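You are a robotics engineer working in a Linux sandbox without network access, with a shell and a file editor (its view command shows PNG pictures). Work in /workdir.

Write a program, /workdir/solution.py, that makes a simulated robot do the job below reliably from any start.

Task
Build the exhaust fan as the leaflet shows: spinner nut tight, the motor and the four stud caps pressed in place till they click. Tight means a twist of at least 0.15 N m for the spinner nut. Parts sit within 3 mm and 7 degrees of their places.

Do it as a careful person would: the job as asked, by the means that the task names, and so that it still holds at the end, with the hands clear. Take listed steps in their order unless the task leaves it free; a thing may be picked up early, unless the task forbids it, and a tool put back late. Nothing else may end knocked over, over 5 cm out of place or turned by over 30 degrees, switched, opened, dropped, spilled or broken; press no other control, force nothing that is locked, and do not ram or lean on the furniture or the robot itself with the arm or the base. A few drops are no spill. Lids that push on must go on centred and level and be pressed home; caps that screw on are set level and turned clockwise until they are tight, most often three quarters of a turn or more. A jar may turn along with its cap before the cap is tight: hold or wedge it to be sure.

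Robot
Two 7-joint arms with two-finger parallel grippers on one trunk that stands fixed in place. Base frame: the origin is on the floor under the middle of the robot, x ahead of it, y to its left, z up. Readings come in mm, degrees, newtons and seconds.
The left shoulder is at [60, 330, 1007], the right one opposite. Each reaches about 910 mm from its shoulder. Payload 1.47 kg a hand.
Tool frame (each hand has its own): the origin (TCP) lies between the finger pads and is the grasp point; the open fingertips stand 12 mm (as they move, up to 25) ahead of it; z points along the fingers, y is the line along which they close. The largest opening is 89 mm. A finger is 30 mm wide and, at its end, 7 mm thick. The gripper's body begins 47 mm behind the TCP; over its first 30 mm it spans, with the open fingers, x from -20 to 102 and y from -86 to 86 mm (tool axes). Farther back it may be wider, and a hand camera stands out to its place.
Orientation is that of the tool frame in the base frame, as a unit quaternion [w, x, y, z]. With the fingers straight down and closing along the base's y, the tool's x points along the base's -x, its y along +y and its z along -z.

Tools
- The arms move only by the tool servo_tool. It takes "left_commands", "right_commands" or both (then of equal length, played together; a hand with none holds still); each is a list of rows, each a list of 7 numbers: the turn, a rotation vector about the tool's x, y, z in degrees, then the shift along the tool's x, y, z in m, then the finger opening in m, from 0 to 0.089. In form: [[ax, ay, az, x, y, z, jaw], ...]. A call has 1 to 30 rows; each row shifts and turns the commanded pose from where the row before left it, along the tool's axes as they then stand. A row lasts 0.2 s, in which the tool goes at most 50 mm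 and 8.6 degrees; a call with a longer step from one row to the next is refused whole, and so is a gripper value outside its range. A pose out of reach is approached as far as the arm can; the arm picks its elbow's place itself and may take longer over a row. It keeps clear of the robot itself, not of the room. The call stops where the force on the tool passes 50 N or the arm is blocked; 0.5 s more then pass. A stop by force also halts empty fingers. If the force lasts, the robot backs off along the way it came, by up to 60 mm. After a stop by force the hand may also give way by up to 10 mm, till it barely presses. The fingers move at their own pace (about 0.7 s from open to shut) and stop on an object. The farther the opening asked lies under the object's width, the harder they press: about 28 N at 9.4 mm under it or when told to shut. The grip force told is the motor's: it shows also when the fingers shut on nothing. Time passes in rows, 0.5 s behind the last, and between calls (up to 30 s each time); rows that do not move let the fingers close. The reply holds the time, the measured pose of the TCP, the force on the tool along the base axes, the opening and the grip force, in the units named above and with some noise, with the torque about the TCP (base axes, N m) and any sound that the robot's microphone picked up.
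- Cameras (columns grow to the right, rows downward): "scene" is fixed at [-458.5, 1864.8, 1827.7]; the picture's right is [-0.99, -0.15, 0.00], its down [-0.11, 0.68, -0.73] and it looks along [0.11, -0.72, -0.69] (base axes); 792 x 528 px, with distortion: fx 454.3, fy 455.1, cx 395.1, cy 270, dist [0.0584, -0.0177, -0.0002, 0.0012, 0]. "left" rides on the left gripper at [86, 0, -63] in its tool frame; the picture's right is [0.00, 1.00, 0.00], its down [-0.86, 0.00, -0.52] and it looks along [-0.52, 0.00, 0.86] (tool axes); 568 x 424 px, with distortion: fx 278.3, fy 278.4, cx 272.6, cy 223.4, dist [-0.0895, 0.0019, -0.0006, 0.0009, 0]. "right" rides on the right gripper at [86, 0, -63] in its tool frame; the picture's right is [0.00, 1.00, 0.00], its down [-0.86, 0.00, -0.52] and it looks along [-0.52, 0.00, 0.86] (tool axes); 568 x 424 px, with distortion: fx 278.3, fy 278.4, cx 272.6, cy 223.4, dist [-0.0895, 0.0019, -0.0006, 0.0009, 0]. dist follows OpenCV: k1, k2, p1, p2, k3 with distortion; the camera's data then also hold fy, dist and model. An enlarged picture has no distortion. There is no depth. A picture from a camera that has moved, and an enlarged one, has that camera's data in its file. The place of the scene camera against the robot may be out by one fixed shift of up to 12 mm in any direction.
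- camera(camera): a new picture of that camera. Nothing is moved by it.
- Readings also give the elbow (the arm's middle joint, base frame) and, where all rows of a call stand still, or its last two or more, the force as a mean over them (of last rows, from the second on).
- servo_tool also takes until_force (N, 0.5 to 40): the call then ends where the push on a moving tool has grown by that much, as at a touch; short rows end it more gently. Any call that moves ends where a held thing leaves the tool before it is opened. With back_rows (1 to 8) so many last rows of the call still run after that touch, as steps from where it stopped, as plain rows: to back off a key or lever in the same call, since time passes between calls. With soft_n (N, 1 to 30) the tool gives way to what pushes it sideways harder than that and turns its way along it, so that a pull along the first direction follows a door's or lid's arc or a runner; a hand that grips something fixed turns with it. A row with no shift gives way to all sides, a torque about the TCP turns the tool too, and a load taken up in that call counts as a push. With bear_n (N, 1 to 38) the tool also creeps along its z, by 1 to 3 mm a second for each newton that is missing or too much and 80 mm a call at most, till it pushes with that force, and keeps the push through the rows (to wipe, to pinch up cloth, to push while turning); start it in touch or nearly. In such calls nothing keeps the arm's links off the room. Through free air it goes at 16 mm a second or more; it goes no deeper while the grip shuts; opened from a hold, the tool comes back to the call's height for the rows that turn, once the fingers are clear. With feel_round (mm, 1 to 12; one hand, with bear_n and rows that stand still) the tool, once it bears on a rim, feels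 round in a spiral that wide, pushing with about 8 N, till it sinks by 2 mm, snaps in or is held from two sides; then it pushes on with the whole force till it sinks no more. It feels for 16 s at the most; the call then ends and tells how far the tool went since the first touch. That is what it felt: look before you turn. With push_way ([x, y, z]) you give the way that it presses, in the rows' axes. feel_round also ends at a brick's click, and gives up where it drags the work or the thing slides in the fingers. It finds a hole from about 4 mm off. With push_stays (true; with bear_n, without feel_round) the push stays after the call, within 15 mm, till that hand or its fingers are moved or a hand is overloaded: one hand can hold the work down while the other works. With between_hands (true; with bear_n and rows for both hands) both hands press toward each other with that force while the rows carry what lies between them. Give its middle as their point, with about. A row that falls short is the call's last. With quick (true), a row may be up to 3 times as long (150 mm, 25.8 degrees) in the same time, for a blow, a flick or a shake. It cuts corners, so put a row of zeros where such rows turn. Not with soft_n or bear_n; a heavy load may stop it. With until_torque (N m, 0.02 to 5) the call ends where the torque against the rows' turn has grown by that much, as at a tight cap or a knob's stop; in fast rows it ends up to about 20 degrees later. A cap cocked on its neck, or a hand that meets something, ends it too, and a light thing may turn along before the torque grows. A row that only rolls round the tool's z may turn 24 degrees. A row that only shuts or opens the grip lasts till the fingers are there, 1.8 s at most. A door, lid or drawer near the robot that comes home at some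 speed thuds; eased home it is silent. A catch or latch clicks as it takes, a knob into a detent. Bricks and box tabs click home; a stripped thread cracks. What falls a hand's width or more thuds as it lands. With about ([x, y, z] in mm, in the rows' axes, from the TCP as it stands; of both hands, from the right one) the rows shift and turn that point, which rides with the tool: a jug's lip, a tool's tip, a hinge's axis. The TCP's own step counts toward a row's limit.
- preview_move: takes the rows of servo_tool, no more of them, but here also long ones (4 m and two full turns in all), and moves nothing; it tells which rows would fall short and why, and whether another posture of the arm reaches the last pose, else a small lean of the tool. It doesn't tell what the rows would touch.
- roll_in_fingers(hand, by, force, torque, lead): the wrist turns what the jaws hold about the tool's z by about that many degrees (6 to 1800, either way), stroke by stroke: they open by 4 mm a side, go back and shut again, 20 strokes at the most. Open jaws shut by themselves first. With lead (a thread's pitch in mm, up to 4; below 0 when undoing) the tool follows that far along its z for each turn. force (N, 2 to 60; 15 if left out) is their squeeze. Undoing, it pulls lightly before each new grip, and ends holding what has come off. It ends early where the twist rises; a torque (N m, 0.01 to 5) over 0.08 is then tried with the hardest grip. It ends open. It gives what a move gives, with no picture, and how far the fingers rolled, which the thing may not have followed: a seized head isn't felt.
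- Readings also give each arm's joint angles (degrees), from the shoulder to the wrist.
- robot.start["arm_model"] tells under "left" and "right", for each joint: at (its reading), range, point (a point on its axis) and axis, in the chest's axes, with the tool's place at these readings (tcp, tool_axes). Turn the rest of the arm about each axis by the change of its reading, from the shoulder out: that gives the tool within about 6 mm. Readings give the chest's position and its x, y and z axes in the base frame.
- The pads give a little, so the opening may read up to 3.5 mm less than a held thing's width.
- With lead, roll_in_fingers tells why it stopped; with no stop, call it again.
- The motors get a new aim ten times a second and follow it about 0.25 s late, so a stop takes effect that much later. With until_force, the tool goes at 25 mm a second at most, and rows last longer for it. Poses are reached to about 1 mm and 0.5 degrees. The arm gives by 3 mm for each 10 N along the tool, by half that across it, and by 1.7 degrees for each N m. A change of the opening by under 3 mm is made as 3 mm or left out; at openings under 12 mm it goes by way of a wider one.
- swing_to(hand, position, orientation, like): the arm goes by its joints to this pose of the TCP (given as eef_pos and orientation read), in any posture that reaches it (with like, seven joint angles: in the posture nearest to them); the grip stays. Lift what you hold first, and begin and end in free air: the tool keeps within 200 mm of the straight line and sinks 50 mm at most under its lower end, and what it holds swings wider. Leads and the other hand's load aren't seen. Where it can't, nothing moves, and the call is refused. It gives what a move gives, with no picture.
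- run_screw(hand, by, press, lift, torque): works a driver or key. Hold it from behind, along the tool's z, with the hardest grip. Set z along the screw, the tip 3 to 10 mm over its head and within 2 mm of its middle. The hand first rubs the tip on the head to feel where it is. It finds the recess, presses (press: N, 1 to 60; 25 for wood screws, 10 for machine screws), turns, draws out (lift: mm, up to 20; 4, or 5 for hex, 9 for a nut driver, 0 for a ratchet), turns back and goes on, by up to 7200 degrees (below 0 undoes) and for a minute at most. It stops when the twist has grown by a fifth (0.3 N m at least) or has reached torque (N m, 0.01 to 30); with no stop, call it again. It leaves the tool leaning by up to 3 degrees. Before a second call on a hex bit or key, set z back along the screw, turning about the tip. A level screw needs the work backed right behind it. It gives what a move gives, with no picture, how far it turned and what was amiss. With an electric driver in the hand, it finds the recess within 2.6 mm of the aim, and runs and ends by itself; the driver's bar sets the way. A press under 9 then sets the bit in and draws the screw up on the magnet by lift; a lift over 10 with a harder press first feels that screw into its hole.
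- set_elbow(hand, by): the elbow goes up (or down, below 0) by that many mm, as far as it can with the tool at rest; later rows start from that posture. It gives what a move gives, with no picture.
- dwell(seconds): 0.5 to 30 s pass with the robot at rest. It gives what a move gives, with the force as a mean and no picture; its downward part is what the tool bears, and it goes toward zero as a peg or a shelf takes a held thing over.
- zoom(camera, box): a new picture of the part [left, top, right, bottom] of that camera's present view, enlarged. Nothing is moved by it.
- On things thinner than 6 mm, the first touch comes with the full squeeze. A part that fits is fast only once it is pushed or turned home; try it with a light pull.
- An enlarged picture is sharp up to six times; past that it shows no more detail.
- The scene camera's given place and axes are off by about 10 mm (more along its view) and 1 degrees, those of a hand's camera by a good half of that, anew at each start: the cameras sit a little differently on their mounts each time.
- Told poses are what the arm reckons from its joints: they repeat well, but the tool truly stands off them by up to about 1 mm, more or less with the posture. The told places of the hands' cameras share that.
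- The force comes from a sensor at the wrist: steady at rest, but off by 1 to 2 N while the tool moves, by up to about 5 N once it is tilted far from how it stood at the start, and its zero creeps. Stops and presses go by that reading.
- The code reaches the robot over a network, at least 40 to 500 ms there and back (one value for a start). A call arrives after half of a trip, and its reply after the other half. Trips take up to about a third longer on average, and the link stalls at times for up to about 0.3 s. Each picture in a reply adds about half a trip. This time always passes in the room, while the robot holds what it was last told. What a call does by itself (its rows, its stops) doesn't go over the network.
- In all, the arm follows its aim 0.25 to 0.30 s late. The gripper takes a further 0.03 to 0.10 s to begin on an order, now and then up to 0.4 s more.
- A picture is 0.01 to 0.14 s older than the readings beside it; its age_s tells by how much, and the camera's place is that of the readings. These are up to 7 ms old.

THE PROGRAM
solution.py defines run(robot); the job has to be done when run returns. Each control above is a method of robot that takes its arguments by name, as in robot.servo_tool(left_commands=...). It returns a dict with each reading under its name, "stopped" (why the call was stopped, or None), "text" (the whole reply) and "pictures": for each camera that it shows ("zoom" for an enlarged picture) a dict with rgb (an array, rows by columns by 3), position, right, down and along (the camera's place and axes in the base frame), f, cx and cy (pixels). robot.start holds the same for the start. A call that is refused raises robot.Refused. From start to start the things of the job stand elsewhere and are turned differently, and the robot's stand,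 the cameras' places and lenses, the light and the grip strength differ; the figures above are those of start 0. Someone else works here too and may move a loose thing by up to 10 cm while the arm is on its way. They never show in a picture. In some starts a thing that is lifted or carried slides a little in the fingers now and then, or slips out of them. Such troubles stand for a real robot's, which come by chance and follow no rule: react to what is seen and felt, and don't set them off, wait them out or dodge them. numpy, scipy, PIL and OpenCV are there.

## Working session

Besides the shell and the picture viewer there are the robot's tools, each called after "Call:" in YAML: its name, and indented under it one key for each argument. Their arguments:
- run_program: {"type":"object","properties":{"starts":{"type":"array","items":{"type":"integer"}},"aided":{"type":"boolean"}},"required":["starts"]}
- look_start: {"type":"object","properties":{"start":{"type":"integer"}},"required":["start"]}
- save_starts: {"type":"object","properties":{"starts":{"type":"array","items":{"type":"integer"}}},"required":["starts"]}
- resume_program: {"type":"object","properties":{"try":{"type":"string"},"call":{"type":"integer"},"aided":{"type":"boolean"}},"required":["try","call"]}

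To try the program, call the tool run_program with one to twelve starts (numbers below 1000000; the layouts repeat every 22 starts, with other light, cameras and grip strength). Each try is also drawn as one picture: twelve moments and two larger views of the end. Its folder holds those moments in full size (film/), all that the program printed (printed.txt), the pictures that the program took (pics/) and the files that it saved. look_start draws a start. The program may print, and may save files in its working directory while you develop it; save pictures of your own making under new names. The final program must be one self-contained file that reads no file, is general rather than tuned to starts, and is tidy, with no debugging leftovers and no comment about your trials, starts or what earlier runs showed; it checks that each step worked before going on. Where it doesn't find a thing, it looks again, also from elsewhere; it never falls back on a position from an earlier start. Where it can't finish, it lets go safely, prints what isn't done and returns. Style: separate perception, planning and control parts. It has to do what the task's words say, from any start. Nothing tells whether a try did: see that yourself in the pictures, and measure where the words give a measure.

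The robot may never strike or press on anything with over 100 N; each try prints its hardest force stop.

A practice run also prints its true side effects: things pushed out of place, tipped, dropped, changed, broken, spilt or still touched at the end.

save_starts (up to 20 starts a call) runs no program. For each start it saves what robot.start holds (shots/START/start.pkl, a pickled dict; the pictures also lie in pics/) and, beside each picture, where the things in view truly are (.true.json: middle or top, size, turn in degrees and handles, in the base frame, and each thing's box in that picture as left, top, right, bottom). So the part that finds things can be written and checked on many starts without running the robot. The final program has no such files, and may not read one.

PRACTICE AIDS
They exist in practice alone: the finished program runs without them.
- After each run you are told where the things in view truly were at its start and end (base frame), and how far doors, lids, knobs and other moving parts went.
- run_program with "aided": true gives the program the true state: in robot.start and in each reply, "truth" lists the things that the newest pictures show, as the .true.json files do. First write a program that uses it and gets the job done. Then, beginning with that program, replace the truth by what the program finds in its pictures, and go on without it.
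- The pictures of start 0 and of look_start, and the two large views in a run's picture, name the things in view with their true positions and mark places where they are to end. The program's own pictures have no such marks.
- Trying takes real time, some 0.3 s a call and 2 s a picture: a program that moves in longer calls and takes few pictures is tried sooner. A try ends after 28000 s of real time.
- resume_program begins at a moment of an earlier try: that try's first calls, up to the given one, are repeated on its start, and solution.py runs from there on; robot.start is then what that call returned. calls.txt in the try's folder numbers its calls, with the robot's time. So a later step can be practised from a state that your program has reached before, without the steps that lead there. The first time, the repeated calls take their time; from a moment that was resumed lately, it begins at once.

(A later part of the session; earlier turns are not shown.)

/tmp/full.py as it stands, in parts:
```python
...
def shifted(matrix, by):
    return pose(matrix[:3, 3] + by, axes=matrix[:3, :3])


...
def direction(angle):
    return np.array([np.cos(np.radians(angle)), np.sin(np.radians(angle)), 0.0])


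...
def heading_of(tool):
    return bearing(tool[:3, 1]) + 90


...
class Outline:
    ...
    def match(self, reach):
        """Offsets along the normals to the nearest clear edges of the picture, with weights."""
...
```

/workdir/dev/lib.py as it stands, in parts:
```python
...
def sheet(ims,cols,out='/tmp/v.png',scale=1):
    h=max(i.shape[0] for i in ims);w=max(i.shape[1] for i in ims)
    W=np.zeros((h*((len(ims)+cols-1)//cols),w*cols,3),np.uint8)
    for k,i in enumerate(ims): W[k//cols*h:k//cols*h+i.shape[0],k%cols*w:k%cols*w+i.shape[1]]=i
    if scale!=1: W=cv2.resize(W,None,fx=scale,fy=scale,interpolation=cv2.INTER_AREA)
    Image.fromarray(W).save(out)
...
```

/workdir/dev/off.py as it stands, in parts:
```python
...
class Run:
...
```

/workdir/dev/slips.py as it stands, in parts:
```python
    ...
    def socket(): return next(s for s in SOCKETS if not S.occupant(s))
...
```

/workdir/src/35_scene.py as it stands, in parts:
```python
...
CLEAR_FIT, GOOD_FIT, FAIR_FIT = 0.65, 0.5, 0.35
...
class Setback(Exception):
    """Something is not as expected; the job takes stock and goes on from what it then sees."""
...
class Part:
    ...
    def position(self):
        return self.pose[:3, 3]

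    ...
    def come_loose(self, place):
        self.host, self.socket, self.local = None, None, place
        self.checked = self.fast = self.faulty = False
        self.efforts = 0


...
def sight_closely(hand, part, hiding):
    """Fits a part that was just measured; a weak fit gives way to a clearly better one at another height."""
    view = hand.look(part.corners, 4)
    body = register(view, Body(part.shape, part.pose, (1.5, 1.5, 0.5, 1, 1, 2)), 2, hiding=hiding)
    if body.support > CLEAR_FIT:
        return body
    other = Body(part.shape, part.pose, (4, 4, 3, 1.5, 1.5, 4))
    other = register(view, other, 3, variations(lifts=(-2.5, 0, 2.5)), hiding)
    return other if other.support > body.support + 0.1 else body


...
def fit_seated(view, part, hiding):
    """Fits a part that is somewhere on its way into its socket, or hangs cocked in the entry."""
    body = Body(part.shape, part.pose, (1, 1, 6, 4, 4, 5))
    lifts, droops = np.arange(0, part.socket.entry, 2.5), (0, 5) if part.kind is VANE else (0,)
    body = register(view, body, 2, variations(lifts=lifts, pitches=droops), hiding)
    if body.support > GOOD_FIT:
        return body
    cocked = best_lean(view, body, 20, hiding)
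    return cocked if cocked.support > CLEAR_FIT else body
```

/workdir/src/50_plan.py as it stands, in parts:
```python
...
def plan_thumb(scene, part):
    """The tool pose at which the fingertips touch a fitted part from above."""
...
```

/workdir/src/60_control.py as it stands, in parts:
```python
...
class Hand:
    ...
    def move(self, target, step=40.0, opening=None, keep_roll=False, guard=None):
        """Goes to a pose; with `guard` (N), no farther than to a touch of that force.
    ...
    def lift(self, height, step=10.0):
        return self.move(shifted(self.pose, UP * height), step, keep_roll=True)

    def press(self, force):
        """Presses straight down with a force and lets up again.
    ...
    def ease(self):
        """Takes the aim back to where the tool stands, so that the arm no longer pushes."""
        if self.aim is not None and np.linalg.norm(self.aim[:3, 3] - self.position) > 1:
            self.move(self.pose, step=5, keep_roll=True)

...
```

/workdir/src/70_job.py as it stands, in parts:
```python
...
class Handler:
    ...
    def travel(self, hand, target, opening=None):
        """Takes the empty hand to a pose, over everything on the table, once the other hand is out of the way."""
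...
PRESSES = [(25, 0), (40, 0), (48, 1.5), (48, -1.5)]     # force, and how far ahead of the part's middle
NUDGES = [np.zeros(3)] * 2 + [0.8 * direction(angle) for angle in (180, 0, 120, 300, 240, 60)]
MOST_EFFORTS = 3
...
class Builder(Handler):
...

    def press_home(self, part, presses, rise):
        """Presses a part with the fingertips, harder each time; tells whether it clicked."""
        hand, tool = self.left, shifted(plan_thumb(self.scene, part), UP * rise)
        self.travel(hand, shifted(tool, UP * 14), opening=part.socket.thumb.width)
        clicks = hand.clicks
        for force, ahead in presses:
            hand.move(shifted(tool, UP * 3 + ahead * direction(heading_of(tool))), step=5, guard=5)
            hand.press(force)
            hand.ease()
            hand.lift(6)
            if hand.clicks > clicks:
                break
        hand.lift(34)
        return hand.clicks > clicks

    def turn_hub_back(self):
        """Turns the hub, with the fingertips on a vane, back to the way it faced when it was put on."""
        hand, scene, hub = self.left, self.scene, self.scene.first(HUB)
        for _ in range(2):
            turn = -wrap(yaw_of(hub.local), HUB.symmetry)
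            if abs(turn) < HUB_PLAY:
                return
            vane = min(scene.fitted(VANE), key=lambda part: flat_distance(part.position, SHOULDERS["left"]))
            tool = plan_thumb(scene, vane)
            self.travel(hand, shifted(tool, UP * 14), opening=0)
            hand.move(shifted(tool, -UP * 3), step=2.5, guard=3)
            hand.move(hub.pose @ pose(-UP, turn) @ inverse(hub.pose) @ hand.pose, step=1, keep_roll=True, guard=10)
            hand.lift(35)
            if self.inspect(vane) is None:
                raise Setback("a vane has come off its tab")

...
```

```bash
cd /workdir; grep -v -E "^ +[0-9]+ .* servo +[0-9]+  " runs/042_start39620/log.txt | grep -E "SEE|PICK|SETBACK|INSERT|INSPECTED|MERIT|SURVEYED|stopped|cap 3" | cut -c1-210 | head -90; grep -n "stopped" runs/042_start39620/log.txt | cut -c1-420
```

```text
cap 3 at [613.99 143.8  769.2 ]
CHECKPOINT stud cap 3 508
       SEE fit_host frame 0.96 [693.18, 69.71, 741.68] yaw -88.2 lean 0.1 d [-0.3, 0.3, -0.0, 0.1, 0.1, -0.1]
       SEE fit_seated cap 0.50 [613.78, 144.44, 771.34] yaw 92.3 lean 2.9 d [0.0, 0.3, 2.2, 0.1, 2.9, 0.4]
INSPECTED stud cap 1.9
 518  874.7 l servo19 {'until_force': 25} [619.6, 143.6, 816.0] h-13.0 t0.5 F [-1.2, -0.3, 2.1] M [0.08, -0.07, 0.0] g 0.0 stopped in row 12 (left hand): the force on the tool changed by as much as was asked; t
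 522  881.7 l servo28 {'until_force': 40} [619.4, 142.5, 815.6] h-13.3 t0.1 F [-1.1, -0.1, 1.3] M [0.04, -0.1, 0.01] g 0.0 stopped in row 18 (left hand): the force on the tool changed by as much as was asked; t
 527  889.7 l servo28 {'until_force': 40} [623.1, 146.9, 809.0] h-12.2 t0.4 F [-2.3, 0.0, 2.2] M [0.06, -0.08, 0.01] g 0.0 stopped in row 15 (left hand): the force on the tool passed its limit at 93 N (the read
 531  897.5 l servo28 {'until_force': 40} [611.3, 144.9, 804.3] h-13.2 t0.8 F [-1.8, 0.0, 2.2] M [0.05, -0.05, 0.01] g 0.0 stopped in row 17 (left hand): the force on the tool changed by as much as was asked; t
       SEE fit_host frame 0.98 [693.2, 69.76, 741.64] yaw -88.1 lean 0.1 d [0.0, 0.0, -0.0, 0.1, 0.0, 0.0]
       SEE fit_seated cap 0.26 [613.97, 146.03, 774.18] yaw 91.9 lean 2.8 d [0.2, 1.8, 5.0, -2.8, -0.4, 0.1]
       SEE best_lean cap 0.33 [619.44, 153.49, 778.01] yaw 94.2 lean 25.3 d [5.5, 7.5, 3.8, 21.3, -16.7, 2.7]
SETBACK in inspect the stud cap is not seen in its place
SETBACK in complete the stud cap is not seen in its place
       SEE frame frame 0.98 [692.03, 69.35, 741.76] yaw -88.0 lean 0.2 d [-0.0, -0.0, -0.2, -0.0, 0.2, 0.0]
       MERIT 0.41 upright stud cap [701. 193. 742.] lean 3 0s
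       MERIT 0.83 upright stud cap [609. 405. 746.] lean 1 0s
       MERIT 0.16 upright stud cap [748. 135. 768.] lean 1 0s
       MERIT 0.06 upright stud cap [683. 150. 791.] lean 2 0s
       MERIT 0.43 upright stud cap [701. 195. 742.] lean 1 0s
       MERIT 0.15 upright stud cap [748. 138. 769.] lean 0 0s
       MERIT 0.07 upright stud cap [697. 151. 791.] lean 1 0s
       MERIT 0.17 upright stud cap [760.   7. 768.] lean 2 0s
       MERIT 0.07 upright stud cap [674. -10. 769.] lean 2 0s
       MERIT 0.13 upright stud cap [658.  -8. 768.] lean 0 0s
       MERIT 0.23 upright stud cap [760.   7. 769.] lean 3 0s
       MERIT 0.12 upright stud cap [660.  -8. 772.] lean 1 0s
       MERIT 0.08 upright stud cap [688. -20. 767.] lean 1 0s
       MERIT 0.76 tumbled stud cap [693. 195. 750.] lean 90 1s
       MERIT 0.79 tumbled stud cap [693. 195. 750.] lean 90 1s
       MERIT 0.33 tumbled stud cap [753.   8. 774.] lean 90 1s
       MERIT 0.29 tumbled stud cap [762.  -3. 780.] lean 90 1s
       MERIT 0.42 tumbled stud cap [751. 144. 776.] lean 90 1s
       MERIT 0.33 tumbled stud cap [752. 138. 787.] lean 90 1s
SURVEYED table 741.8 missing [] trays 2
CHECKPOINT stud cap 3 572
PICK left stud cap [609. 405. 746.] lean 1 cost 0.5 tilt 1 width 16 
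       SEE loose cap 0.87 [609.91, 405.73, 745.25] yaw -93.8 lean 0.8 d [0.9, 0.5, -0.6, -0.3, 0.3, -1.9]
       SEE closely cap 0.83 [610.08, 405.93, 745.22] yaw -94.0 lean 0.9 d [0.2, 0.2, -0.0, -0.0, 0.1, -0.2]
       SEE held cap 0.71 [612.65, 144.58, 803.3] yaw -132.8 lean 0.2 d [-0.4, 0.6, -0.4, 0.2, -0.0, -0.1]
       SEE fit_host frame 0.92 [693.24, 69.24, 741.75] yaw -88.2 lean 0.1 d [1.2, -0.1, -0.0, 0.1, 0.1, -0.1]
INSERT stud cap 3 in ahead -0.62 left -0.06 up 6.8 heading -29
       SEE fit_host frame 0.97 [693.35, 69.62, 741.72] yaw -88.1 lean 0.1 d [0.1, 0.4, -0.0, 0.1, 0.0, 0.0]
       SEE fit_seated cap 0.82 [613.36, 144.37, 769.99] yaw -134.7 lean 0.9 d [-0.5, 0.3, 0.8, 0.7, 0.5, -1.6]
INSPECTED stud cap 0.6
 600  974.0 l servo20 {'until_force': 25} [614.2, 145.2, 808.6] h-13.3 t0.7 F [-1.9, 0.0, 1.4] M [0.01, -0.07, 0.03] g 0.0 heard: snap | stopped in row 12 (left hand): the force on the tool changed by as much a
       SEE fit_host frame 0.97 [693.02, 69.42, 741.7] yaw -88.1 lean 0.1 d [-0.3, -0.2, -0.0, 0.1, 0.0, -0.0]
       SEE fit_seated cap 0.83 [612.96, 144.0, 768.93] yaw -134.6 lean 0.9 d [-0.6, 0.1, -0.3, 0.6, 0.7, -1.4]
INSPECTED stud cap -0.5
PICK left stud cap [693. 195. 750.] lean 90 cost 38.1 tilt 30 width 16 RIGHTING to lean 83 tilt 15
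       SEE loose cap 0.72 [695.94, 194.4, 750.12] yaw 5.1 lean 88.8 d [2.6, -0.3, 0.4, -0.2, -1.2, -0.0]
       SEE closely cap 0.74 [695.86, 194.17, 750.15] yaw 5.3 lean 88.3 d [-0.1, -0.2, 0.0, -0.1, -0.5, 0.1]
SETBACK in complete the stud cap lay awkwardly and was set down anew
       SEE frame frame 0.98 [691.96, 69.44, 741.83] yaw -88.1 lean 0.2 d [-0.2, -0.0, 0.1, -0.0, 0.2, -0.0]
       MERIT 0.15 upright stud cap [747. 138. 769.] lean 1 0s
       MERIT 0.06 upright stud cap [705. 147. 787.] lean 0 0s
       MERIT 0.03 upright stud cap [747. 162. 768.] lean 0 0s
       MERIT 0.17 upright stud cap [747. 138. 769.] lean 0 0s
       MERIT 0.06 upright stud cap [690. 152. 792.] lean 1 0s
       MERIT 0.02 upright stud cap [735. 162. 768.] lean 0 0s
       MERIT 0.26 upright stud cap [760.   7. 768.] lean 1 0s
       MERIT 0.04 upright stud cap [667.  -6. 768.] lean 1 0s
       MERIT 0.30 upright stud cap [522.   1. 742.] lean 5 0s
       MERIT 0.21 upright stud cap [760.   6. 769.] lean 2 0s
       MERIT 0.19 upright stud cap [657. -22. 768.] lean 0 0s
       MERIT 0.05 upright stud cap [645.   6. 811.] lean 178 0s
       MERIT 0.15 upright stud cap [652.  -4. 770.] lean 0 0s
       MERIT 0.58 tumbled stud cap [529.   2. 750.] lean 90 1s
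       MERIT 0.42 tumbled stud cap [763.  -2. 778.] lean 90 1s
       MERIT 0.34 tumbled stud cap [749.   2. 782.] lean 90 1s
       MERIT 0.32 tumbled stud cap [673. -26. 779.] lean 90 1s
       MERIT 0.35 tumbled stud cap [750. 143. 783.] lean 90 1s
       MERIT 0.19 tumbled stud cap [653.  -9. 775.] lean 90 1s
       MERIT 0.03 upright stud cap [756.  69. 815.] lean 3 0s
       MERIT 0.08 upright stud cap [657.  31. 829.] lean 178 0s
       MERIT 0.33 upright stud cap [747. 134. 814.] lean 6 0s
       MERIT 0.29 upright stud cap [522.   3. 743.] lean 1 0s
       MERIT 0.19 upright stud cap [604. 153. 768.] lean 1 0s
       MERIT 0.14 upright stud cap [759.  35. 815.] lean 3 0s
       MERIT 0.01 upright stud cap [724. 147. 814.] lean 2 0s
       MERIT 0.06 upright stud cap [755.  51. 814.] lean 0 0s
       MERIT 0.15 upright stud cap [663.  27. 814.] lean 8 0s
       MERIT 0.03 upright stud cap [756.  69. 815.] lean 2 0s
       MERIT 0.15 upright stud cap [687.  10. 814.] lean 4 0s
       MERIT 0.04 upright stud cap [735. 120. 814.] lean 2 0s
       MERIT 0.05 upright stud cap [704. 136. 830.] lean 177 0s
       MERIT 0.06 upright stud cap [753.  47. 814.] lean 2 0s
       MERIT 0.22 upright stud cap [756.  20. 814.] lean 1 0s
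       MERIT 0.17 upright stud cap [603. 153. 768.] lean 0 0s
       MERIT 0.09 upright stud cap [645.  90. 814.] lean 4 0s
15: 518  874.7 l servo19 {'until_force': 25} [619.6, 143.6, 816.0] h-13.0 t0.5 F [-1.2, -0.3, 2.1] M [0.08, -0.07, 0.0] g 0.0 stopped in row 12 (left hand): the force on the tool changed by as much as was asked; the commanded pose now lies on the row's line, as far along as the tool got
19: 522  881.7 l servo28 {'until_force': 40} [619.4, 142.5, 815.6] h-13.3 t0.1 F [-1.1, -0.1, 1.3] M [0.04, -0.1, 0.01] g 0.0 stopped in row 18 (left hand): the force on the tool changed by as much as was asked; the commanded pose now lies on the row's line, as far along as the tool got
24: 527  889.7 l servo28 {'until_force': 40} [623.1, 146.9, 809.0] h-12.2 t0.4 F [-2.3, 0.0, 2.2] M [0.06, -0.08, 0.01] g 0.0 stopped in row 15 (left hand): the force on the tool passed its limit at 93 N (the readings are from after the stop); the commanded pose is now the measured one
28: 531  897.5 l servo28 {'until_force': 40} [611.3, 144.9, 804.3] h-13.2 t0.8 F [-1.8, 0.0, 2.2] M [0.05, -0.05, 0.01] g 0.0 stopped in row 17 (left hand): the force on the tool changed by as much as was asked; the commanded pose now lies on the row's line, as far along as the tool got
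106: 600  974.0 l servo20 {'until_force': 25} [614.2, 145.2, 808.6] h-13.3 t0.7 F [-1.9, 0.0, 1.4] M [0.01, -0.07, 0.03] g 0.0 heard: snap | stopped in row 12 (left hand): the force on the tool changed by as much as was asked; the commanded pose now lies on the row's line, as far along as the tool got
401: 870 1251.3 l servo19 {'until_force': 25} [619.4, -9.3, 808.4] h-27.8 t1.2 F [0.1, 0.0, 0.9] M [0.01, -0.07, 0.01] g 0.0 heard: snap | stopped in row 13 (left hand): the force on the tool changed by as much as was asked; the commanded pose now lies on the row's line, as far along as the tool got
```

```bash
cd /workdir; sed -n 1,34p runs/042_start39620/log.txt | cut -c1-230; ls runs/042_start39620 | head -12; cd dev; python - <<'E'
from lib import *
fs=sorted(glob.glob('/workdir/runs/042_start39620/o05[0-3]*jpg'))[:6]; print(fs)
sheet([np.array(Image.open(f)) for f in fs],3)
E
```

```text
cap 3 at [613.99 143.8  769.2 ]
 508  862.5 l servo 1  [616.9, 144.6, 851.4] h-18.8 t0.2 F [-0.7, -0.4, -0.4] M [0.07, -0.09, 0.0] g 89.0 
CHECKPOINT stud cap 3 508
 509  863.4 l servo 1  [616.5, 145.1, 875.2] h-18.8 t0.1 F [-0.9, -0.7, -0.6] M [0.11, -0.14, 0.02] g 89.0 
 510  864.3 l servo 1  [616.1, 142.9, 876.9] h-18.1 t0.2 F [-0.7, -0.5, -0.7] M [0.08, -0.1, 0.01] g 89.0 
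 511  865.4 l servo 2  [615.7, 142.9, 851.9] h-18.8 t0.3 F [-0.7, -0.2, -0.3] M [0.04, -0.1, 0.01] g 89.0 
       SEE fit_host frame 0.96 [693.18, 69.71, 741.68] yaw -88.2 lean 0.1 d [-0.3, 0.3, -0.0, 0.1, 0.1, -0.1]
       SEE fit_seated cap 0.50 [613.78, 144.44, 771.34] yaw 92.3 lean 2.9 d [0.0, 0.3, 2.2, 0.1, 2.9, 0.4]
INSPECTED stud cap 1.9
 513  866.9 l servo 1  [614.7, 142.3, 876.1] h-18.8 t0.3 F [-0.7, -0.2, -0.7] M [0.03, -0.09, 0.01] g 89.0 
 514  868.3 l servo 1  [615.4, 144.3, 876.2] h-12.9 t0.3 F [-0.8, -0.4, -0.4] M [0.07, -0.1, 0.01] g 0.0 
 515  869.6 l servo 3  [614.6, 145.3, 824.2] h-12.9 t0.3 F [-0.5, -0.5, -0.6] M [0.08, -0.07, 0.01] g 0.0 
 516  870.9 l servo 3 {'until_force': 5} [616.0, 145.0, 816.2] h-13.6 t0.1 F [-1.3, -0.3, 4.0] M [0.08, -0.05, 0.0] g 0.0 
 517  871.8 l servo 1 {'until_force': 5} [616.9, 143.7, 816.2] h-13.0 t0.7 F [0.2, -0.5, 6.7] M [0.05, -0.09, 0.0] g 0.0 
 518  874.7 l servo19 {'until_force': 25} [619.6, 143.6, 816.0] h-13.0 t0.5 F [-1.2, -0.3, 2.1] M [0.08, -0.07, 0.0] g 0.0 stopped in row 12 (left hand): the force on the tool changed by as much as was asked; the commanded pose no
 519  875.6 l servo 1  [618.8, 143.6, 821.1] h-13.0 t0.5 F [-0.3, -0.4, -0.5] M [0.06, -0.04, 0.01] g 0.0 
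 520  876.7 l servo 2 {'until_force': 5} [617.0, 145.0, 816.0] h-13.0 t0.3 F [0.0, -0.8, 3.9] M [0.09, -0.1, 0.01] g 0.0 
 521  877.5 l servo 1 {'until_force': 5} [616.7, 144.9, 815.8] h-13.6 t0.3 F [0.3, -0.9, 7.2] M [0.04, -0.13, 0.01] g 0.0 
 522  881.7 l servo28 {'until_force': 40} [619.4, 142.5, 815.6] h-13.3 t0.1 F [-1.1, -0.1, 1.3] M [0.04, -0.1, 0.01] g 0.0 stopped in row 18 (left hand): the force on the tool changed by as much as was asked; the commanded pose no
 523  882.6 l servo 1  [619.4, 142.9, 819.4] h-13.3 t0.1 F [-0.7, -0.3, -0.7] M [0.06, -0.1, 0.0] g 0.0 
 524  883.7 l servo 2 {'until_force': 5} [617.3, 144.9, 815.7] h-13.3 t0.1 F [0.3, -0.7, 2.3] M [0.06, -0.14, 0.01] g 0.0 
 525  884.8 l servo 1 {'until_force': 5} [617.7, 144.7, 815.3] h-12.7 t0.3 F [0.8, -0.5, 4.8] M [0.06, -0.15, 0.01] g 0.0 
 526  886.2 l servo 4  [618.5, 144.4, 815.1] h-12.6 t0.6 F [1.2, -0.6, 14.3] M [0.06, -0.19, 0.01] g 0.0 
 527  889.7 l servo28 {'until_force': 40} [623.1, 146.9, 809.0] h-12.2 t0.4 F [-2.3, 0.0, 2.2] M [0.06, -0.08, 0.01] g 0.0 stopped in row 15 (left hand): the force on the tool passed its limit at 93 N (the readings are from after 
 528  890.6 l servo 1  [624.1, 147.7, 814.2] h-12.2 t0.4 F [-0.5, -0.4, -0.3] M [0.07, -0.07, 0.01] g 0.0 
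 529  891.9 l servo 3 {'until_force': 5} [613.2, 144.8, 813.1] h-13.2 t0.5 F [-0.7, -0.3, -0.4] M [0.05, -0.09, 0.01] g 0.0 
 530  893.5 l servo 5  [610.4, 145.3, 804.4] h-13.2 t0.6 F [-2.6, 0.5, 3.3] M [0.08, -0.06, 0.01] g 0.0 
 531  897.5 l servo28 {'until_force': 40} [611.3, 144.9, 804.3] h-13.2 t0.8 F [-1.8, 0.0, 2.2] M [0.05, -0.05, 0.01] g 0.0 stopped in row 17 (left hand): the force on the tool changed by as much as was asked; the commanded pose no
 532  898.4 l servo 1  [611.1, 145.2, 809.1] h-13.2 t1.0 F [-0.8, -0.3, -0.3] M [0.05, -0.11, 0.01] g 0.0 
 533  899.9 l servo 4  [611.2, 145.2, 843.5] h-13.2 t0.9 F [-0.9, -0.5, -0.3] M [0.08, -0.13, 0.01] g 0.0 
 534  901.1 l servo 2  [611.3, 145.6, 875.9] h-13.1 t0.9 F [-0.7, -0.4, -0.4] M [0.07, -0.1, 0.0] g 0.0 
 535  902.2 l servo 1  [616.6, 144.4, 875.8] h-18.6 t0.1 F [-0.7, -0.7, -0.4] M [0.12, -0.09, 0.01] g 89.0 
 536  903.3 l servo 2  [616.8, 144.4, 851.6] h-18.6 t0.2 F [-0.5, -0.3, -0.5] M [0.05, -0.07, 0.0] g 89.0 
       SEE fit_host frame 0.98 [693.2, 69.76, 741.64] yaw -88.1 lean 0.1 d [0.0, 0.0, -0.0, 0.1, 0.0, 0.0]
calls.txt
cp_508.pkl
cp_540.pkl
cp_572.pkl
cp_607.pkl
cp_625.pkl
cp_781.pkl
cp_799.pkl
cp_842.pkl
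film
film.png
log.txt
['/workdir/runs/042_start39620/o0512_000_fit_host_frame.jpg', '/workdir/runs/042_start39620/o0512_001_fit_seated_cap.jpg', '/workdir/runs/042_start39620/o0537_002_fit_host_frame.jpg', '/workdir/runs/042_start39620/o0537_003_fit_seated_cap.jpg', '/workdir/runs/042_start39620/o0537_004_best_lean_cap.jpg']
```

View /tmp/v.png

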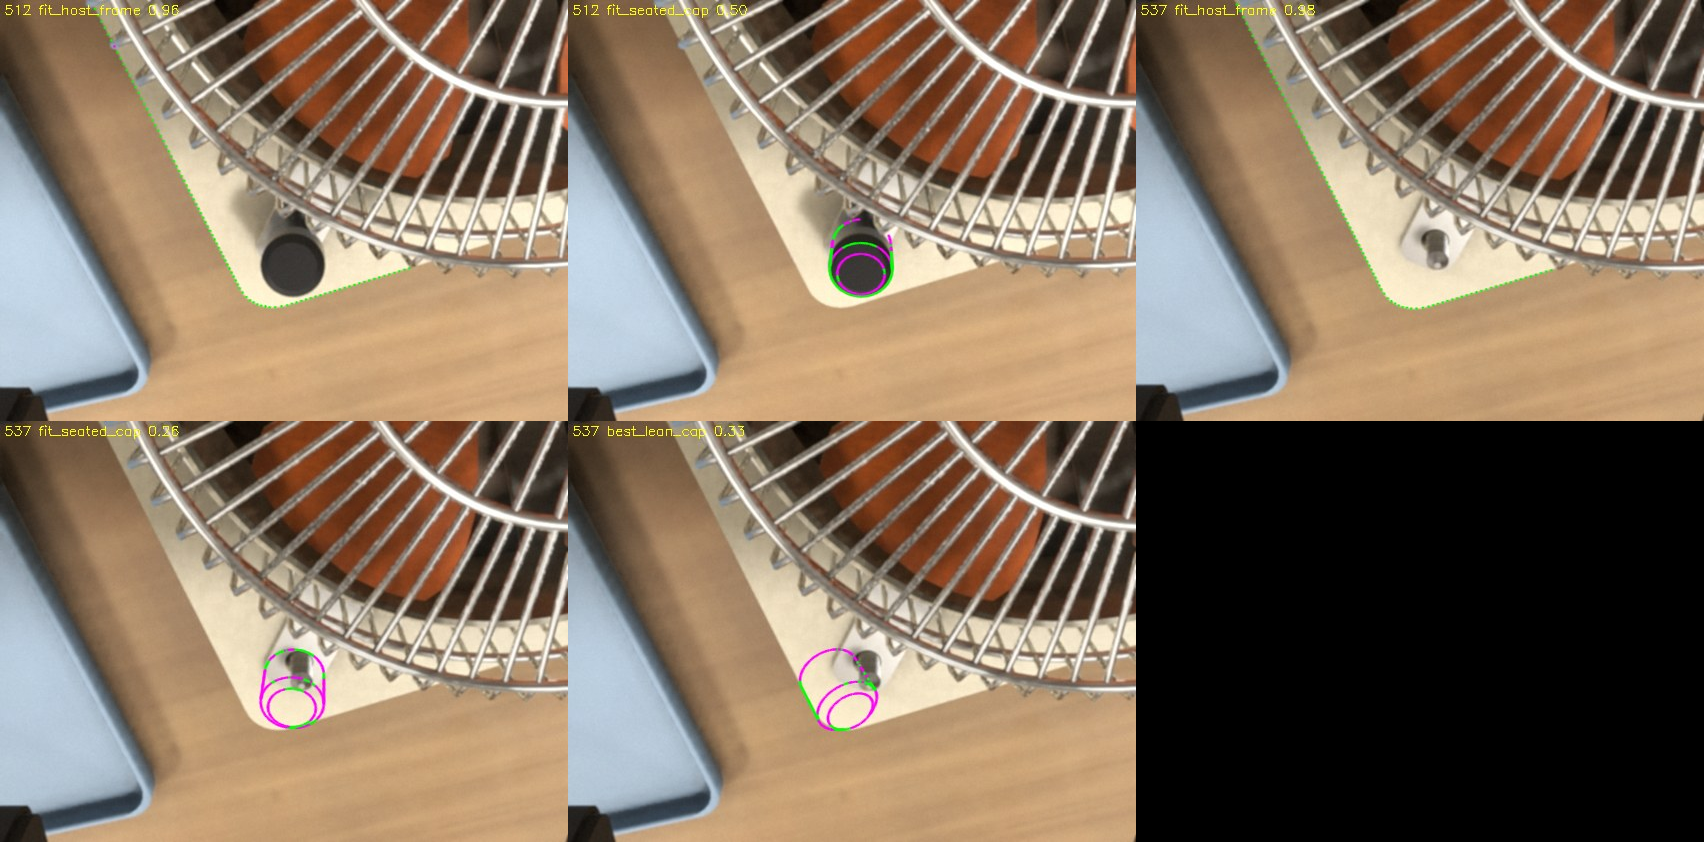

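```bash
cd /workdir/dev; cat > t_.py <<'E'
import glob,re,collections,numpy as np
R=collections.defaultdict(list); S=collections.defaultdict(list)
for f in sorted(glob.glob('/workdir/runs/0[23]*/log.txt')):
    L=open(f).read().split('\n'); kind=None; nominal=None; prevz=None
    for l in L:
        m=re.match(r'\s+SEE fit_seated (\w+) ([\d.]+) .* lean ([\d.]+)',l)
        if m: S[m[1]].append((float(m[2]),float(m[3]),f[14:28]))
        m=re.match(r'INSPECTED (.*) (\S+)$',l)
        if m: kind=m[1]; rise=None if m[2]=='None' else float(m[2]); nominal=None; continue
        if l.startswith(('PICK','CHECKPOINT')): kind=None
        m=re.match(r"\s*(\d+)\s+[\d.]+ l servo\s*\d+ (\{.*?\})?\s*\[([-\d.]+), ([-\d.]+), ([-\d.]+)\] h\S+ t([\d.]+)",l)
        if not m or kind is None or rise is None: continue
        z=float(m[5]); opt=m[2] or ''
        if opt=="{'until_force': 5}" and nominal is None: nominal=prevz-14-rise
        fm=re.match(r"\{'until_force': (\d+)\}",opt)
        if fm and int(fm[1])>=10 and nominal is not None: R[kind,'click' if 'snap' in l or 'click' in l else 'none'].append((round(z-nominal,1),int(fm[1]),rise,float(m[6]),f[14:28],int(m[1])))
        prevz=z
for k,v in sorted(R.items()):
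    a=np.array([x[0] for x in v]); print(k,len(v),np.percentile(a,[0,5,50,95,100]).round(1),sorted(v)[-3:])
for k,v in S.items():
    a=np.array([x[0] for x in v]); print(k,len(v),np.percentile(a,[0,2,10,50,100]).round(2),sorted(v)[:3],'lean max',max(x[1] for x in v))
E
python t_.py; ls /workdir/runs/*/rec.pkl | wc -l; cat off.py
```

```text
('motor', 'click') 44 [-1.9 -1.1  0.4  1.7  2.2] [(1.7, 25, 1.5, 1.5, '026_start6/log', 114), (1.9, 25, 1.4, 0.2, '037_start50/lo', 114), (2.2, 25, 1.1, 0.6, '025_start3/log', 94)]
('motor', 'none') 9 [-0.6 -0.6  1.1  1.5  1.6] [(1.3, 25, 1.4, 0.3, '026_start9/log', 113), (1.4, 25, 1.3, 0.3, '027_start21/lo', 99), (1.6, 25, 1.0, 0.4, '028_start20/lo', 95)]
('stud cap', 'click') 119 [-2.3 -0.3  0.7  1.4  2.6] [(2.0, 25, 1.7, 14.7, '026_start4/log', 463), (2.3, 25, 2.0, 19.4, '037_start45/lo', 519), (2.6, 25, 1.0, 0.9, '037_start49/lo', 655)]
('stud cap', 'none') 1 [2. 2. 2. 2. 2.] [(2.0, 25, 1.5, 0.5, '027_start16/lo', 608)]
('vane', 'none') 51 [-2.  -1.8 -0.3  0.4  0.8] [(0.5, 10, 4.3, 1.5, '037_start47/lo', 181), (0.5, 10, 4.4, 1.1, '026_start0/log', 262), (0.8, 10, 6.3, 1.3, '026_start7/log', 382)]
guard 36 [0.74 0.78 0.82 0.85 0.92] [(0.74, 1.2, '027_start11/lo'), (0.8, 0.6, '020_start0/log'), (0.82, 0.1, '025_start1/log')] lean max 1.2
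cap 250 [0.72 0.77 0.83 0.89 0.97] [(0.72, 0.6, '027_start11/lo'), (0.73, 0.8, '027_start11/lo'), (0.75, 0.6, '027_start21/lo')] lean max 1.2
motor 88 [0.82 0.83 0.85 0.89 0.95] [(0.82, 0.1, '037_start47/lo'), (0.83, 0.1, '027_start11/lo'), (0.83, 0.3, '027_start15/lo')] lean max 0.7
hub 41 [0.78 0.84 0.85 0.87 0.91] [(0.78, 0.0, '027_start11/lo'), (0.85, 0.0, '026_start6/log'), (0.85, 0.1, '025_start3/log')] lean max 0.8
vane 388 [0.29 0.82 0.85 0.92 0.98] [(0.29, 1.9, '026_start10/lo'), (0.81, 2.7, '026_start0/log'), (0.81, 2.8, '026_start0/log')] lean max 7.7
nut 61 [0.57 0.75 0.8  0.85 0.91] [(0.57, 3.5, '037_start52/lo'), (0.75, 0.1, '037_start49/lo'), (0.76, 0.1, '025_start2/log')] lean max 3.5
77
"""dev: offline access to a run"""
import os,sys; sys.path.insert(0,'/workdir/dev')
from lib import *
np.set_printoptions(suppress=True,linewidth=200,precision=2)
K=[FRAME,HUB,VANE,GUARD,MOTOR,NUT,CAP]
class Run:
    def __init__(s,name):
        s.dir=glob.glob(f'/workdir/runs/{name}*')[0]; s.L=pickle.load(open(s.dir+'/rec.pkl','rb'))
        s.cps=sorted(int(f.split('_')[-1][:-4]) for f in glob.glob(s.dir+'/cp_*.pkl'))
        first=[l for l in open(s.dir+'/log.txt') if l[:4].strip().isdigit()][0]; n=next(i for i,e in enumerate(s.L) if i and e[0]!='zoom'); s.first=int(first[:4])-n
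    def cp(s,call): return pickle.load(open(f'{s.dir}/cp_{call}.pkl','rb'))
    def scene(s,call):
        d=s.cp(call); S=Scene(); S.table=d['table']; vars(S.chart).update(d['chart']); S.parts=[Part(K[p[0]],p[1]) for p in d['parts']]
        for p,(_,_,h,k,f) in zip(S.parts,d['parts']):
            if h is not None: p.host=S.parts[h]
            if k is not None: p.socket=SOCKETS[k]
            p.checked,p.fast,p.efforts,p.faulty=f[:4]
        return S
    def view(s,call):
        n,kw,r=s.L[call-s.first]; assert n=='zoom',n; side=kw['camera']; m=Mount(); vars(m).update(s.cp(s.cps[-1])['hands'][side=='right'][0])
        gap=next(e[2][side+'_finger_gap'] for e in s.L[call-s.first::-1] if side+'_finger_gap' in e[2])
        return View(r['pictures']['zoom'],m,gap)
```

```bash
cd /workdir; python - <<'E'
p='src/35_scene.py'; s=open(p).read()
s=s.replace('''    if body.support > GOOD_FIT:
        return body
    cocked''','''    if body.support > CLEAR_FIT:
        return body
    cocked''')
open(p,'w').write(s)
p='src/70_job.py'; s=open(p).read()
old=s[s.index('    def press_home'):s.index('    def turn_hub_back')]
new='''    def press_home(self, part, presses, rise):
        """Presses a part with the fingertips, harder each time unless it is jammed; tells whether it clicked."""
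        hand, tool = self.left, plan_thumb(self.scene, part)
        self.travel(hand, shifted(tool, UP * (rise + 14)), opening=part.socket.thumb.width)
        clicks = hand.clicks
        for force, ahead in presses:
            hand.move(shifted(tool, UP * (rise + 3) + ahead * direction(heading_of(tool))), step=5, guard=5)
            hand.press(force)
            hand.ease()
            clicked = hand.clicks > clicks
            jammed = part.socket.fastening and not clicked and hand.position[2] > tool[2, 3] + JAM_HEIGHT
            hand.lift(6)
            if clicked or jammed:
                break
        hand.lift(34)
        if jammed:
            part.come_loose(part.pose)
            raise Setback(f"the {part.kind.name} is jammed in the entry")
        return hand.clicks > clicks

'''
s=s.replace(old,new)
s=s.replace('''NUDGES = [np''','''JAM_HEIGHT = 4.5            # a part that stays this high over its place under a press is not pressed harder
NUDGES = [np''')
open(p,'w').write(s)
E
cd dev; cat > t_.py <<'E'
from off import *
import re
r=Run('037_start52')
L=open(r.dir+'/log.txt').read().split('\n')
for i,l in enumerate(L):
    if 'fit_seated nut' in l: print('\n'.join(x[:170] for x in L[i-2:i+2]))
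print(glob.glob(r.dir+'/*fit_seated_nut*'))
E
python t_.py
```

```text
 411  698.3 l servo 1  [710.6, 151.3, 870.5] h-14.9 t0.3 F [-0.4, 0.4, -0.6] M [-0.06, -0.06, -0.01] g 88.8 
       SEE fit_host frame 0.92 [709.72, 152.25, 738.73] yaw -86.9 lean 0.3 d [-0.2, -0.2, 0.1, -0.3, 0.2, -0.0]
       SEE fit_seated nut 0.57 [708.63, 153.08, 794.47] yaw -57.8 lean 3.5 d [-1.1, 0.8, 5.7, -1.4, -3.3, 0.0]
INSPECTED spinner nut 5.7
 426  841.5 l servo 4  [710.5, 151.1, 870.8] h-15.5 t0.1 F [-0.1, -0.4, -0.1] M [0.05, -0.03, 0.0] g 88.8 
       SEE fit_host frame 0.87 [709.25, 154.02, 738.44] yaw -87.0 lean 0.3 d [-0.5, 1.8, -0.3, -0.3, 0.2, -0.0]
       SEE fit_seated nut 0.90 [709.18, 154.54, 789.91] yaw -59.0 lean 0.9 d [-0.1, 0.5, 1.5, -0.4, 0.8, -1.2]
INSPECTED spinner nut 1.5
 439  906.7 l servo 4  [710.3, 152.1, 870.9] h-15.5 t0.2 F [0.5, 0.3, -0.6] M [-0.04, 0.06, 0.01] g 88.5 
       SEE fit_host frame 0.91 [709.22, 154.66, 738.35] yaw -87.0 lean 0.3 d [-0.0, 0.6, -0.1, -0.3, 0.2, -0.1]
       SEE fit_seated nut 0.91 [709.21, 155.12, 788.37] yaw -57.6 lean 0.9 d [-0.0, 0.5, 0.0, -0.5, 0.8, 0.3]
INSPECTED spinner nut 0.0
['/workdir/runs/037_start52/o0440_103_fit_seated_nut.jpg', '/workdir/runs/037_start52/o0412_099_fit_seated_nut.jpg', '/workdir/runs/037_start52/o0427_101_fit_seated_nut.jpg']
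```

Call:
resume_program:
  try: "040_start39620"
  call: 507

```text
start 39620: the program ran to its end; ended at 998 s after 112 calls; force stops 0; side effects: none; picture: runs/043_start39620/film.png
truly, at the start (base frame, mm): exhaust fan frame middle [696.0, 70.0, 762.0], turned -88.0 degrees; blade hub middle [788.0, -255.0, 755.0], turned -94.0 degrees; orange fan vane middle [604.0, -144.0, 753.0], turned -94.0 degrees; orange fan vane middle [597.0, -244.0, 753.0], turned -94.0 degrees; orange fan vane middle [666.0, -149.0, 753.0], turned -94.0 degrees; orange fan vane middle [659.0, -248.0, 753.0], turned -94.0 degrees; orange fan vane middle [728.0, -153.0, 753.0], turned -94.0 degrees; wire guard middle [740.0, 326.0, 776.0], turned -93.0 degrees; square motor middle [796.0, -149.0, 772.0], turned -94.0 degrees; spinner nut middle [721.0, -250.0, 753.0], turned -94.0 degrees; stud cap middle [612.0, 407.0, 751.0], turned -93.0 degrees; stud cap middle [610.0, 357.0, 751.0], turned -93.0 degrees; stud cap middle [607.0, 307.0, 751.0], turned -93.0 degrees; stud cap middle [605.0, 258.0, 751.0], turned -93.0 degrees; vane tray middle [700.0, -200.0, 747.0], turned -94.0 degrees; guard tray middle [709.0, 328.0, 746.0], turned -93.0 degrees
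truly, at the end (base frame, mm): exhaust fan frame middle [695.0, 70.0, 762.0], turned -88.0 degrees; blade hub middle [695.0, 70.0, 780.0], turned -88.0 degrees; orange fan vane middle [696.0, 27.0, 782.0], turned -88.0 degrees; orange fan vane middle [719.0, 106.0, 782.0], turned 56.0 degrees; orange fan vane middle [736.0, 58.0, 782.0], turned -16.0 degrees; orange fan vane middle [655.0, 56.0, 782.0], turned -160.0 degrees; orange fan vane middle [669.0, 104.0, 782.0], turned 128.0 degrees; wire guard middle [696.0, 71.0, 798.0], turned -88.0 degrees; square motor middle [695.0, 70.0, 772.0], turned -88.0 degrees; spinner nut middle [695.0, 70.0, 800.0], turned -99.0 degrees; stud cap middle [621.0, -9.0, 776.0], turned -77.0 degrees; stud cap middle [615.0, 144.0, 776.0], turned -140.0 degrees; stud cap middle [775.0, -4.0, 776.0], turned -138.0 degrees; stud cap middle [769.0, 150.0, 776.0], turned -45.0 degrees; guard tray middle [709.0, 328.0, 746.0], turned -93.0 degrees; vane tray middle [700.0, -200.0, 747.0], turned -94.0 degrees
Looking again: the left hand did not get there: stopped in row 3 (left hand): the held thing left the tool; the commanded pose is now the measured one.
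not done: []
```

```bash
cd /workdir; sed -n 1,100p runs/043_start39620/log.txt | grep -v MERIT | cut -c1-200 | head -75; cd dev; python - <<'E'
from lib import *
fs=sorted(glob.glob('/workdir/runs/043_start39620/o05*jpg'))[1:9]; print(fs)
sheet([np.array(Image.open(f)) for f in fs]+[np.array(Image.open('/workdir/runs/037_start52/o0412_099_fit_seated_nut.jpg'))],3)
E
```

```text
cap 3 at [613.99 143.8  769.2 ]
 508  862.4 l servo 1  [616.9, 144.6, 851.4] h-18.8 t0.2 F [-0.7, -0.4, -0.5] M [0.07, -0.1, 0.01] g 89.0 
CHECKPOINT stud cap 3 508
 509  863.3 l servo 1  [616.7, 145.1, 875.2] h-18.8 t0.1 F [-0.9, -0.5, -0.4] M [0.08, -0.12, 0.01] g 89.0 
 510  864.1 l servo 1  [616.1, 142.8, 876.9] h-18.1 t0.2 F [-0.6, -0.3, -0.4] M [0.06, -0.09, 0.01] g 89.0 
 511  865.2 l servo 2  [616.1, 142.7, 852.1] h-18.8 t0.3 F [-0.4, -0.5, -0.1] M [0.08, -0.06, 0.01] g 89.0 
       SEE fit_host frame 0.96 [693.24, 69.68, 741.68] yaw -88.1 lean 0.1 d [-0.3, 0.3, -0.0, 0.1, 0.0, -0.0]
       SEE fit_seated cap 0.51 [613.78, 144.37, 771.36] yaw 92.2 lean 3.1 d [-0.0, 0.2, 2.2, -0.2, 3.1, 0.4]
       SEE best_lean cap 0.90 [610.56, 146.23, 774.59] yaw 88.4 lean 31.2 d [-3.2, 1.9, 3.2, 10.8, 26.1, -4.1]
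INSPECTED stud cap None
PICK left stud cap [611. 146. 775.] lean 31 cost 2.0 tilt 13 width 16 
 513  867.2 l servo 1  [614.5, 142.3, 875.9] h-18.6 t0.3 F [-1.0, -0.3, -0.6] M [0.06, -0.12, 0.01] g 89.0 
 514  868.8 l servo 5  [631.8, 156.3, 877.5] h-43.7 t13.0 F [-0.9, -0.7, -0.4] M [0.1, -0.1, 0.0] g 70.1 
 515  869.7 l servo 1  [632.2, 158.2, 869.7] h-43.1 t13.0 F [-0.6, -0.5, -0.6] M [0.07, -0.07, 0.0] g 70.1 
       SEE loose cap 0.71 [610.24, 146.19, 774.58] yaw 89.5 lean 32.8 d [-0.3, -0.0, -0.0, 0.7, 1.5, 1.1]
 517  871.4 l servo 3  [625.9, 150.5, 827.4] h-41.9 t14.1 F [-0.7, -0.2, -0.7] M [0.02, -0.07, 0.01] g 28.2 
       SEE closely cap 0.48 [610.01, 146.57, 774.74] yaw 89.7 lean 32.7 d [-0.2, 0.4, 0.2, -0.2, -0.1, 0.2]
       SEE closely cap 0.59 [613.72, 144.38, 778.39] yaw 90.1 lean 32.5 d [3.5, -1.8, 3.8, -0.2, -0.3, 0.6]
 519  873.1 l servo 4 {'until_force': 8} [626.5, 145.1, 810.3] h-41.6 t13.7 F [-0.7, -0.5, -0.6] M [0.07, -0.07, 0.0] g 28.2 
 520  875.2 l servo 1  [626.5, 145.2, 809.8] h-41.6 t13.6 F [1.2, -0.8, 1.0] M [0.07, -0.14, 0.01] g 15.7 
 521  876.2 l servo 6  [625.6, 145.4, 831.6] h-41.6 t13.7 F [-0.8, -0.4, -0.1] M [0.06, -0.09, 0.0] g 0.0 stopped in row 3 (left hand): the held thing left the tool; the commanded pose is now the meas
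SETBACK in complete the left hand did not get there: stopped in row 3 (left hand): the held thing left the tool; the commanded pose is now the measured one
 522  877.5 l servo 3  [625.4, 145.3, 882.0] h-41.5 t13.7 F [-0.6, -0.4, -0.1] M [0.07, -0.08, 0.0] g 0.0 
 523  880.1 l servo 9  [661.9, 357.7, 960.4] h-0.0 t20.0 F [-0.5, -0.4, -0.7] M [0.06, -0.11, 0.03] g 0.0 
 524  881.0 l servo 1  [662.0, 357.4, 960.4] h-0.0 t20.0 F [-0.5, -0.4, -0.7] M [0.05, -0.09, 0.03] g 0.0 
CHECKPOINT survey 524
 525  883.1 l servo 7  [631.6, 100.8, 953.4] h0.1 t31.2 F [-0.3, -0.4, -0.1] M [0.06, -0.05, 0.04] g 89.0 
       SEE frame frame 0.93 [691.94, 69.27, 741.68] yaw -87.9 lean 0.2 d [-0.0, -0.2, -0.2, -0.0, 0.2, 0.0]
 529  889.4 l servo 7  [630.8, 360.9, 953.5] h0.0 t31.1 F [-0.3, -0.6, -0.5] M [0.08, -0.08, 0.05] g 89.0 
 531  890.4 l servo 1  [630.7, 360.9, 953.5] h0.0 t31.1 F [-0.4, -0.4, -0.5] M [0.07, -0.08, 0.04] g 89.0 
 535  893.4 l servo 1  [630.7, 360.9, 953.6] h0.0 t31.1 F [-0.5, -0.3, -0.4] M [0.05, -0.09, 0.03] g 0.0 
 537  894.5 l servo 1  [630.7, 360.9, 953.6] h0.0 t31.1 F [-0.4, -0.3, -0.4] M [0.05, -0.07, 0.03] g 0.0 
 538  895.6 l servo 2  [661.8, 358.2, 960.2] h0.1 t19.8 F [-0.5, -0.5, -0.5] M [0.08, -0.1, 0.04] g 0.0 
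 539  897.3 r servo 5  [628.3, -180.5, 953.2] h-0.1 t30.9 F [0.2, -0.8, -1.5] M [0.09, -0.08, 0.03] g 89.0 
 541  898.3 r servo 1  [628.5, -180.0, 953.3] h0.0 t30.9 F [-0.1, -0.8, -1.7] M [0.1, -0.14, 0.04] g 89.0 
 543  900.2 r servo 1  [628.4, -180.1, 953.2] h0.0 t31.2 F [0.1, -0.6, -1.7] M [0.07, -0.11, 0.02] g 0.0 
SURVEYED table 741.7 missing [] trays 2
 545  901.3 l servo 1  [661.8, 357.5, 960.2] h0.1 t20.0 F [-0.4, -0.3, -0.6] M [0.06, -0.08, 0.03] g 0.0 
CHECKPOINT stud cap 3 545
PICK left stud cap [611. 141. 770.] lean 1 cost 1.0 tilt 1 width 16 
 546  902.7 r servo 1  [628.1, -179.1, 953.3] h0.0 t31.2 F [0.1, -0.6, -1.7] M [0.08, -0.11, 0.03] g 0.0 
 547  904.4 r servo 5  [661.4, -355.9, 959.9] h0.4 t20.4 F [0.4, -0.1, -1.4] M [0.02, -0.02, -0.01] g 0.0 
 548  906.9 l servo 9  [612.2, 142.5, 876.9] h-44.5 t0.1 F [-0.9, -0.6, 0.0] M [0.09, -0.13, -0.01] g 70.1 
 549  907.9 l servo 1  [612.6, 142.5, 859.5] h-44.5 t0.1 F [-0.3, -0.4, -0.4] M [0.07, -0.05, 0.01] g 70.1 
       SEE loose cap 0.90 [612.58, 144.09, 769.85] yaw -86.1 lean 0.7 d [1.3, 2.9, 0.1, 1.3, -0.2, 3.2]
 551  909.5 l servo 3  [614.4, 145.0, 816.0] h-41.1 t0.0 F [-0.8, -0.4, -0.5] M [0.06, -0.11, 0.02] g 28.5 
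       SEE closely cap 0.78 [612.49, 143.72, 770.02] yaw -86.1 lean 0.2 d [-0.1, -0.4, 0.2, -0.4, -0.2, 0.1]
 553  911.2 l servo 4 {'until_force': 8} [613.8, 144.6, 797.7] h-41.1 t0.1 F [-0.7, -0.5, -0.5] M [0.09, -0.09, 0.0] g 28.5 
 554  912.5 l servo 1  [613.9, 144.7, 797.6] h-41.1 t0.1 F [-0.4, -0.1, -0.3] M [0.04, -0.08, 0.01] g 15.7 
 555  914.6 l servo 7  [613.8, 144.4, 862.4] h-41.1 t0.2 F [-0.5, -0.3, -0.2] M [0.05, -0.06, 0.01] g 15.7 
 556  915.6 l servo 2  [613.6, 144.9, 861.8] h-28.0 t0.3 F [-0.7, -0.5, -0.3] M [0.09, -0.09, 0.02] g 15.7 
 557  917.1 l servo 4  [613.4, 144.2, 830.5] h-28.1 t0.3 F [-0.7, -0.3, -0.2] M [0.04, -0.09, 0.01] g 15.7 
       SEE held cap 0.70 [611.72, 143.24, 802.98] yaw -73.1 lean 1.0 d [-0.2, -0.2, -0.1, 0.9, 0.2, -0.1]
       SEE fit_host frame 0.86 [693.01, 68.93, 741.7] yaw -88.1 lean 0.1 d [1.1, -0.3, 0.0, 0.1, 0.1, -0.1]
 560  918.6 l servo 1  [614.8, 144.8, 822.8] h-28.2 t1.4 F [-0.7, -0.4, -0.2] M [0.07, -0.09, 0.01] g 15.7 
 561  919.6 l servo 2  [615.0, 145.2, 815.6] h-28.1 t1.4 F [-0.9, -0.1, -0.5] M [0.02, -0.12, 0.02] g 15.7 
 562  920.7 l servo 2 {'until_force': 6} [615.5, 144.5, 811.3] h-28.1 t1.4 F [-0.4, -0.5, -0.4] M [0.08, -0.05, 0.02] g 15.7 
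 563  922.0 l servo 3 {'until_force': 6} [615.1, 144.7, 805.9] h-28.1 t1.3 F [-1.5, 0.3, 2.8] M [0.09, -0.07, 0.02] g 15.7 
INSERT stud cap 3 in ahead 0.17 left 0.02 up 8.7 heading -28
 564  922.9 l servo 1  [614.7, 145.0, 805.5] h-28.1 t1.2 F [-0.9, -0.2, -0.2] M [0.07, -0.1, 0.01] g 15.7 
 565  923.9 l servo 1  [615.0, 144.9, 805.6] h-28.1 t1.2 F [-0.7, -0.4, -0.2] M [0.07, -0.09, 0.02] g 27.5 
 566  925.0 l servo 2  [615.6, 144.8, 826.2] h-28.1 t1.4 F [-0.8, -0.2, -0.6] M [0.04, -0.11, 0.01] g 27.5 
 567  926.3 l servo 3  [615.4, 145.1, 876.1] h-28.1 t1.4 F [-0.9, -0.4, -0.5] M [0.08, -0.11, 0.02] g 27.5 
 568  928.0 l servo 2  [616.6, 144.1, 875.8] h-18.8 t0.2 F [-0.6, -0.3, -0.2] M [0.06, -0.07, 0.01] g 89.0 
 569  929.1 l servo 2  [616.2, 143.9, 852.0] h-18.2 t0.2 F [-0.6, -0.7, -0.4] M [0.11, -0.08, 0.01] g 89.0 
       SEE fit_host frame 0.96 [692.82, 69.53, 741.68] yaw -88.0 lean 0.1 d [-0.2, 0.6, -0.0, 0.1, 0.0, 0.1]
       SEE fit_seated cap 0.83 [612.69, 143.8, 769.89] yaw -73.8 lean 0.6 d [-0.5, 0.0, 0.7, 0.3, 0.6, -0.8]
INSPECTED stud cap 0.5
 571  930.8 l servo 1  [616.2, 144.1, 876.6] h-18.2 t0.1 F [-0.7, -0.3, -0.5] M [0.06, -0.09, 0.01] g 89.0 
 572  932.2 l servo 1  [614.4, 144.8, 875.4] h-13.0 t0.1 F [-0.6, -0.3, -0.3] M [0.06, -0.07, 0.01] g 0.0 
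 573  933.5 l servo 3  [615.1, 144.5, 823.5] h-13.0 t0.2 F [-0.5, -0.1, -0.5] M [0.03, -0.07, 0.02] g 0.0 
 574  934.8 l servo 3 {'until_force': 5} [614.0, 144.5, 811.8] h-13.0 t0.1 F [-0.5, -0.3, -0.3] M [0.05, -0.07, 0.02] g 0.0 
 575  937.9 l servo19 {'until_force': 25} [612.9, 146.2, 808.6] h-12.9 t0.7 F [-2.7, 0.3, 2.9] M [0.04, -0.05, 0.01] g 0.0 heard: snap | stopped in row 13 (left hand): the force on the tool changed by
 576  938.8 l servo 1  [613.8, 146.0, 813.4] h-12.9 t0.6 F [-0.9, -0.2, -0.4] M [0.03, -0.12, 0.01] g 0.0 
 577  940.2 l servo 4  [613.5, 145.9, 847.7] h-12.9 t0.6 F [-0.9, -0.3, -0.4] M [0.06, -0.13, 0.01] g 0.0 
['/workdir/runs/043_start39620/o0512_001_fit_seated_cap.jpg', '/workdir/runs/043_start39620/o0512_002_best_lean_cap.jpg', '/workdir/runs/043_start39620/o0516_003_loose_cap.jpg', '/workdir/runs/043_start39620/o0518_004_closely_cap.jpg', '/workdir/runs/043_start39620/o0518_005_closely_cap.jpg', '/workdir/runs/043_start39620/o0527_006_frame_frame.jpg', '/workdir/runs/043_start39620/o0533_007_upright_cap.jpg', '/workdir/runs/043_start39620/o0534_008_upright_cap.jpg']
```

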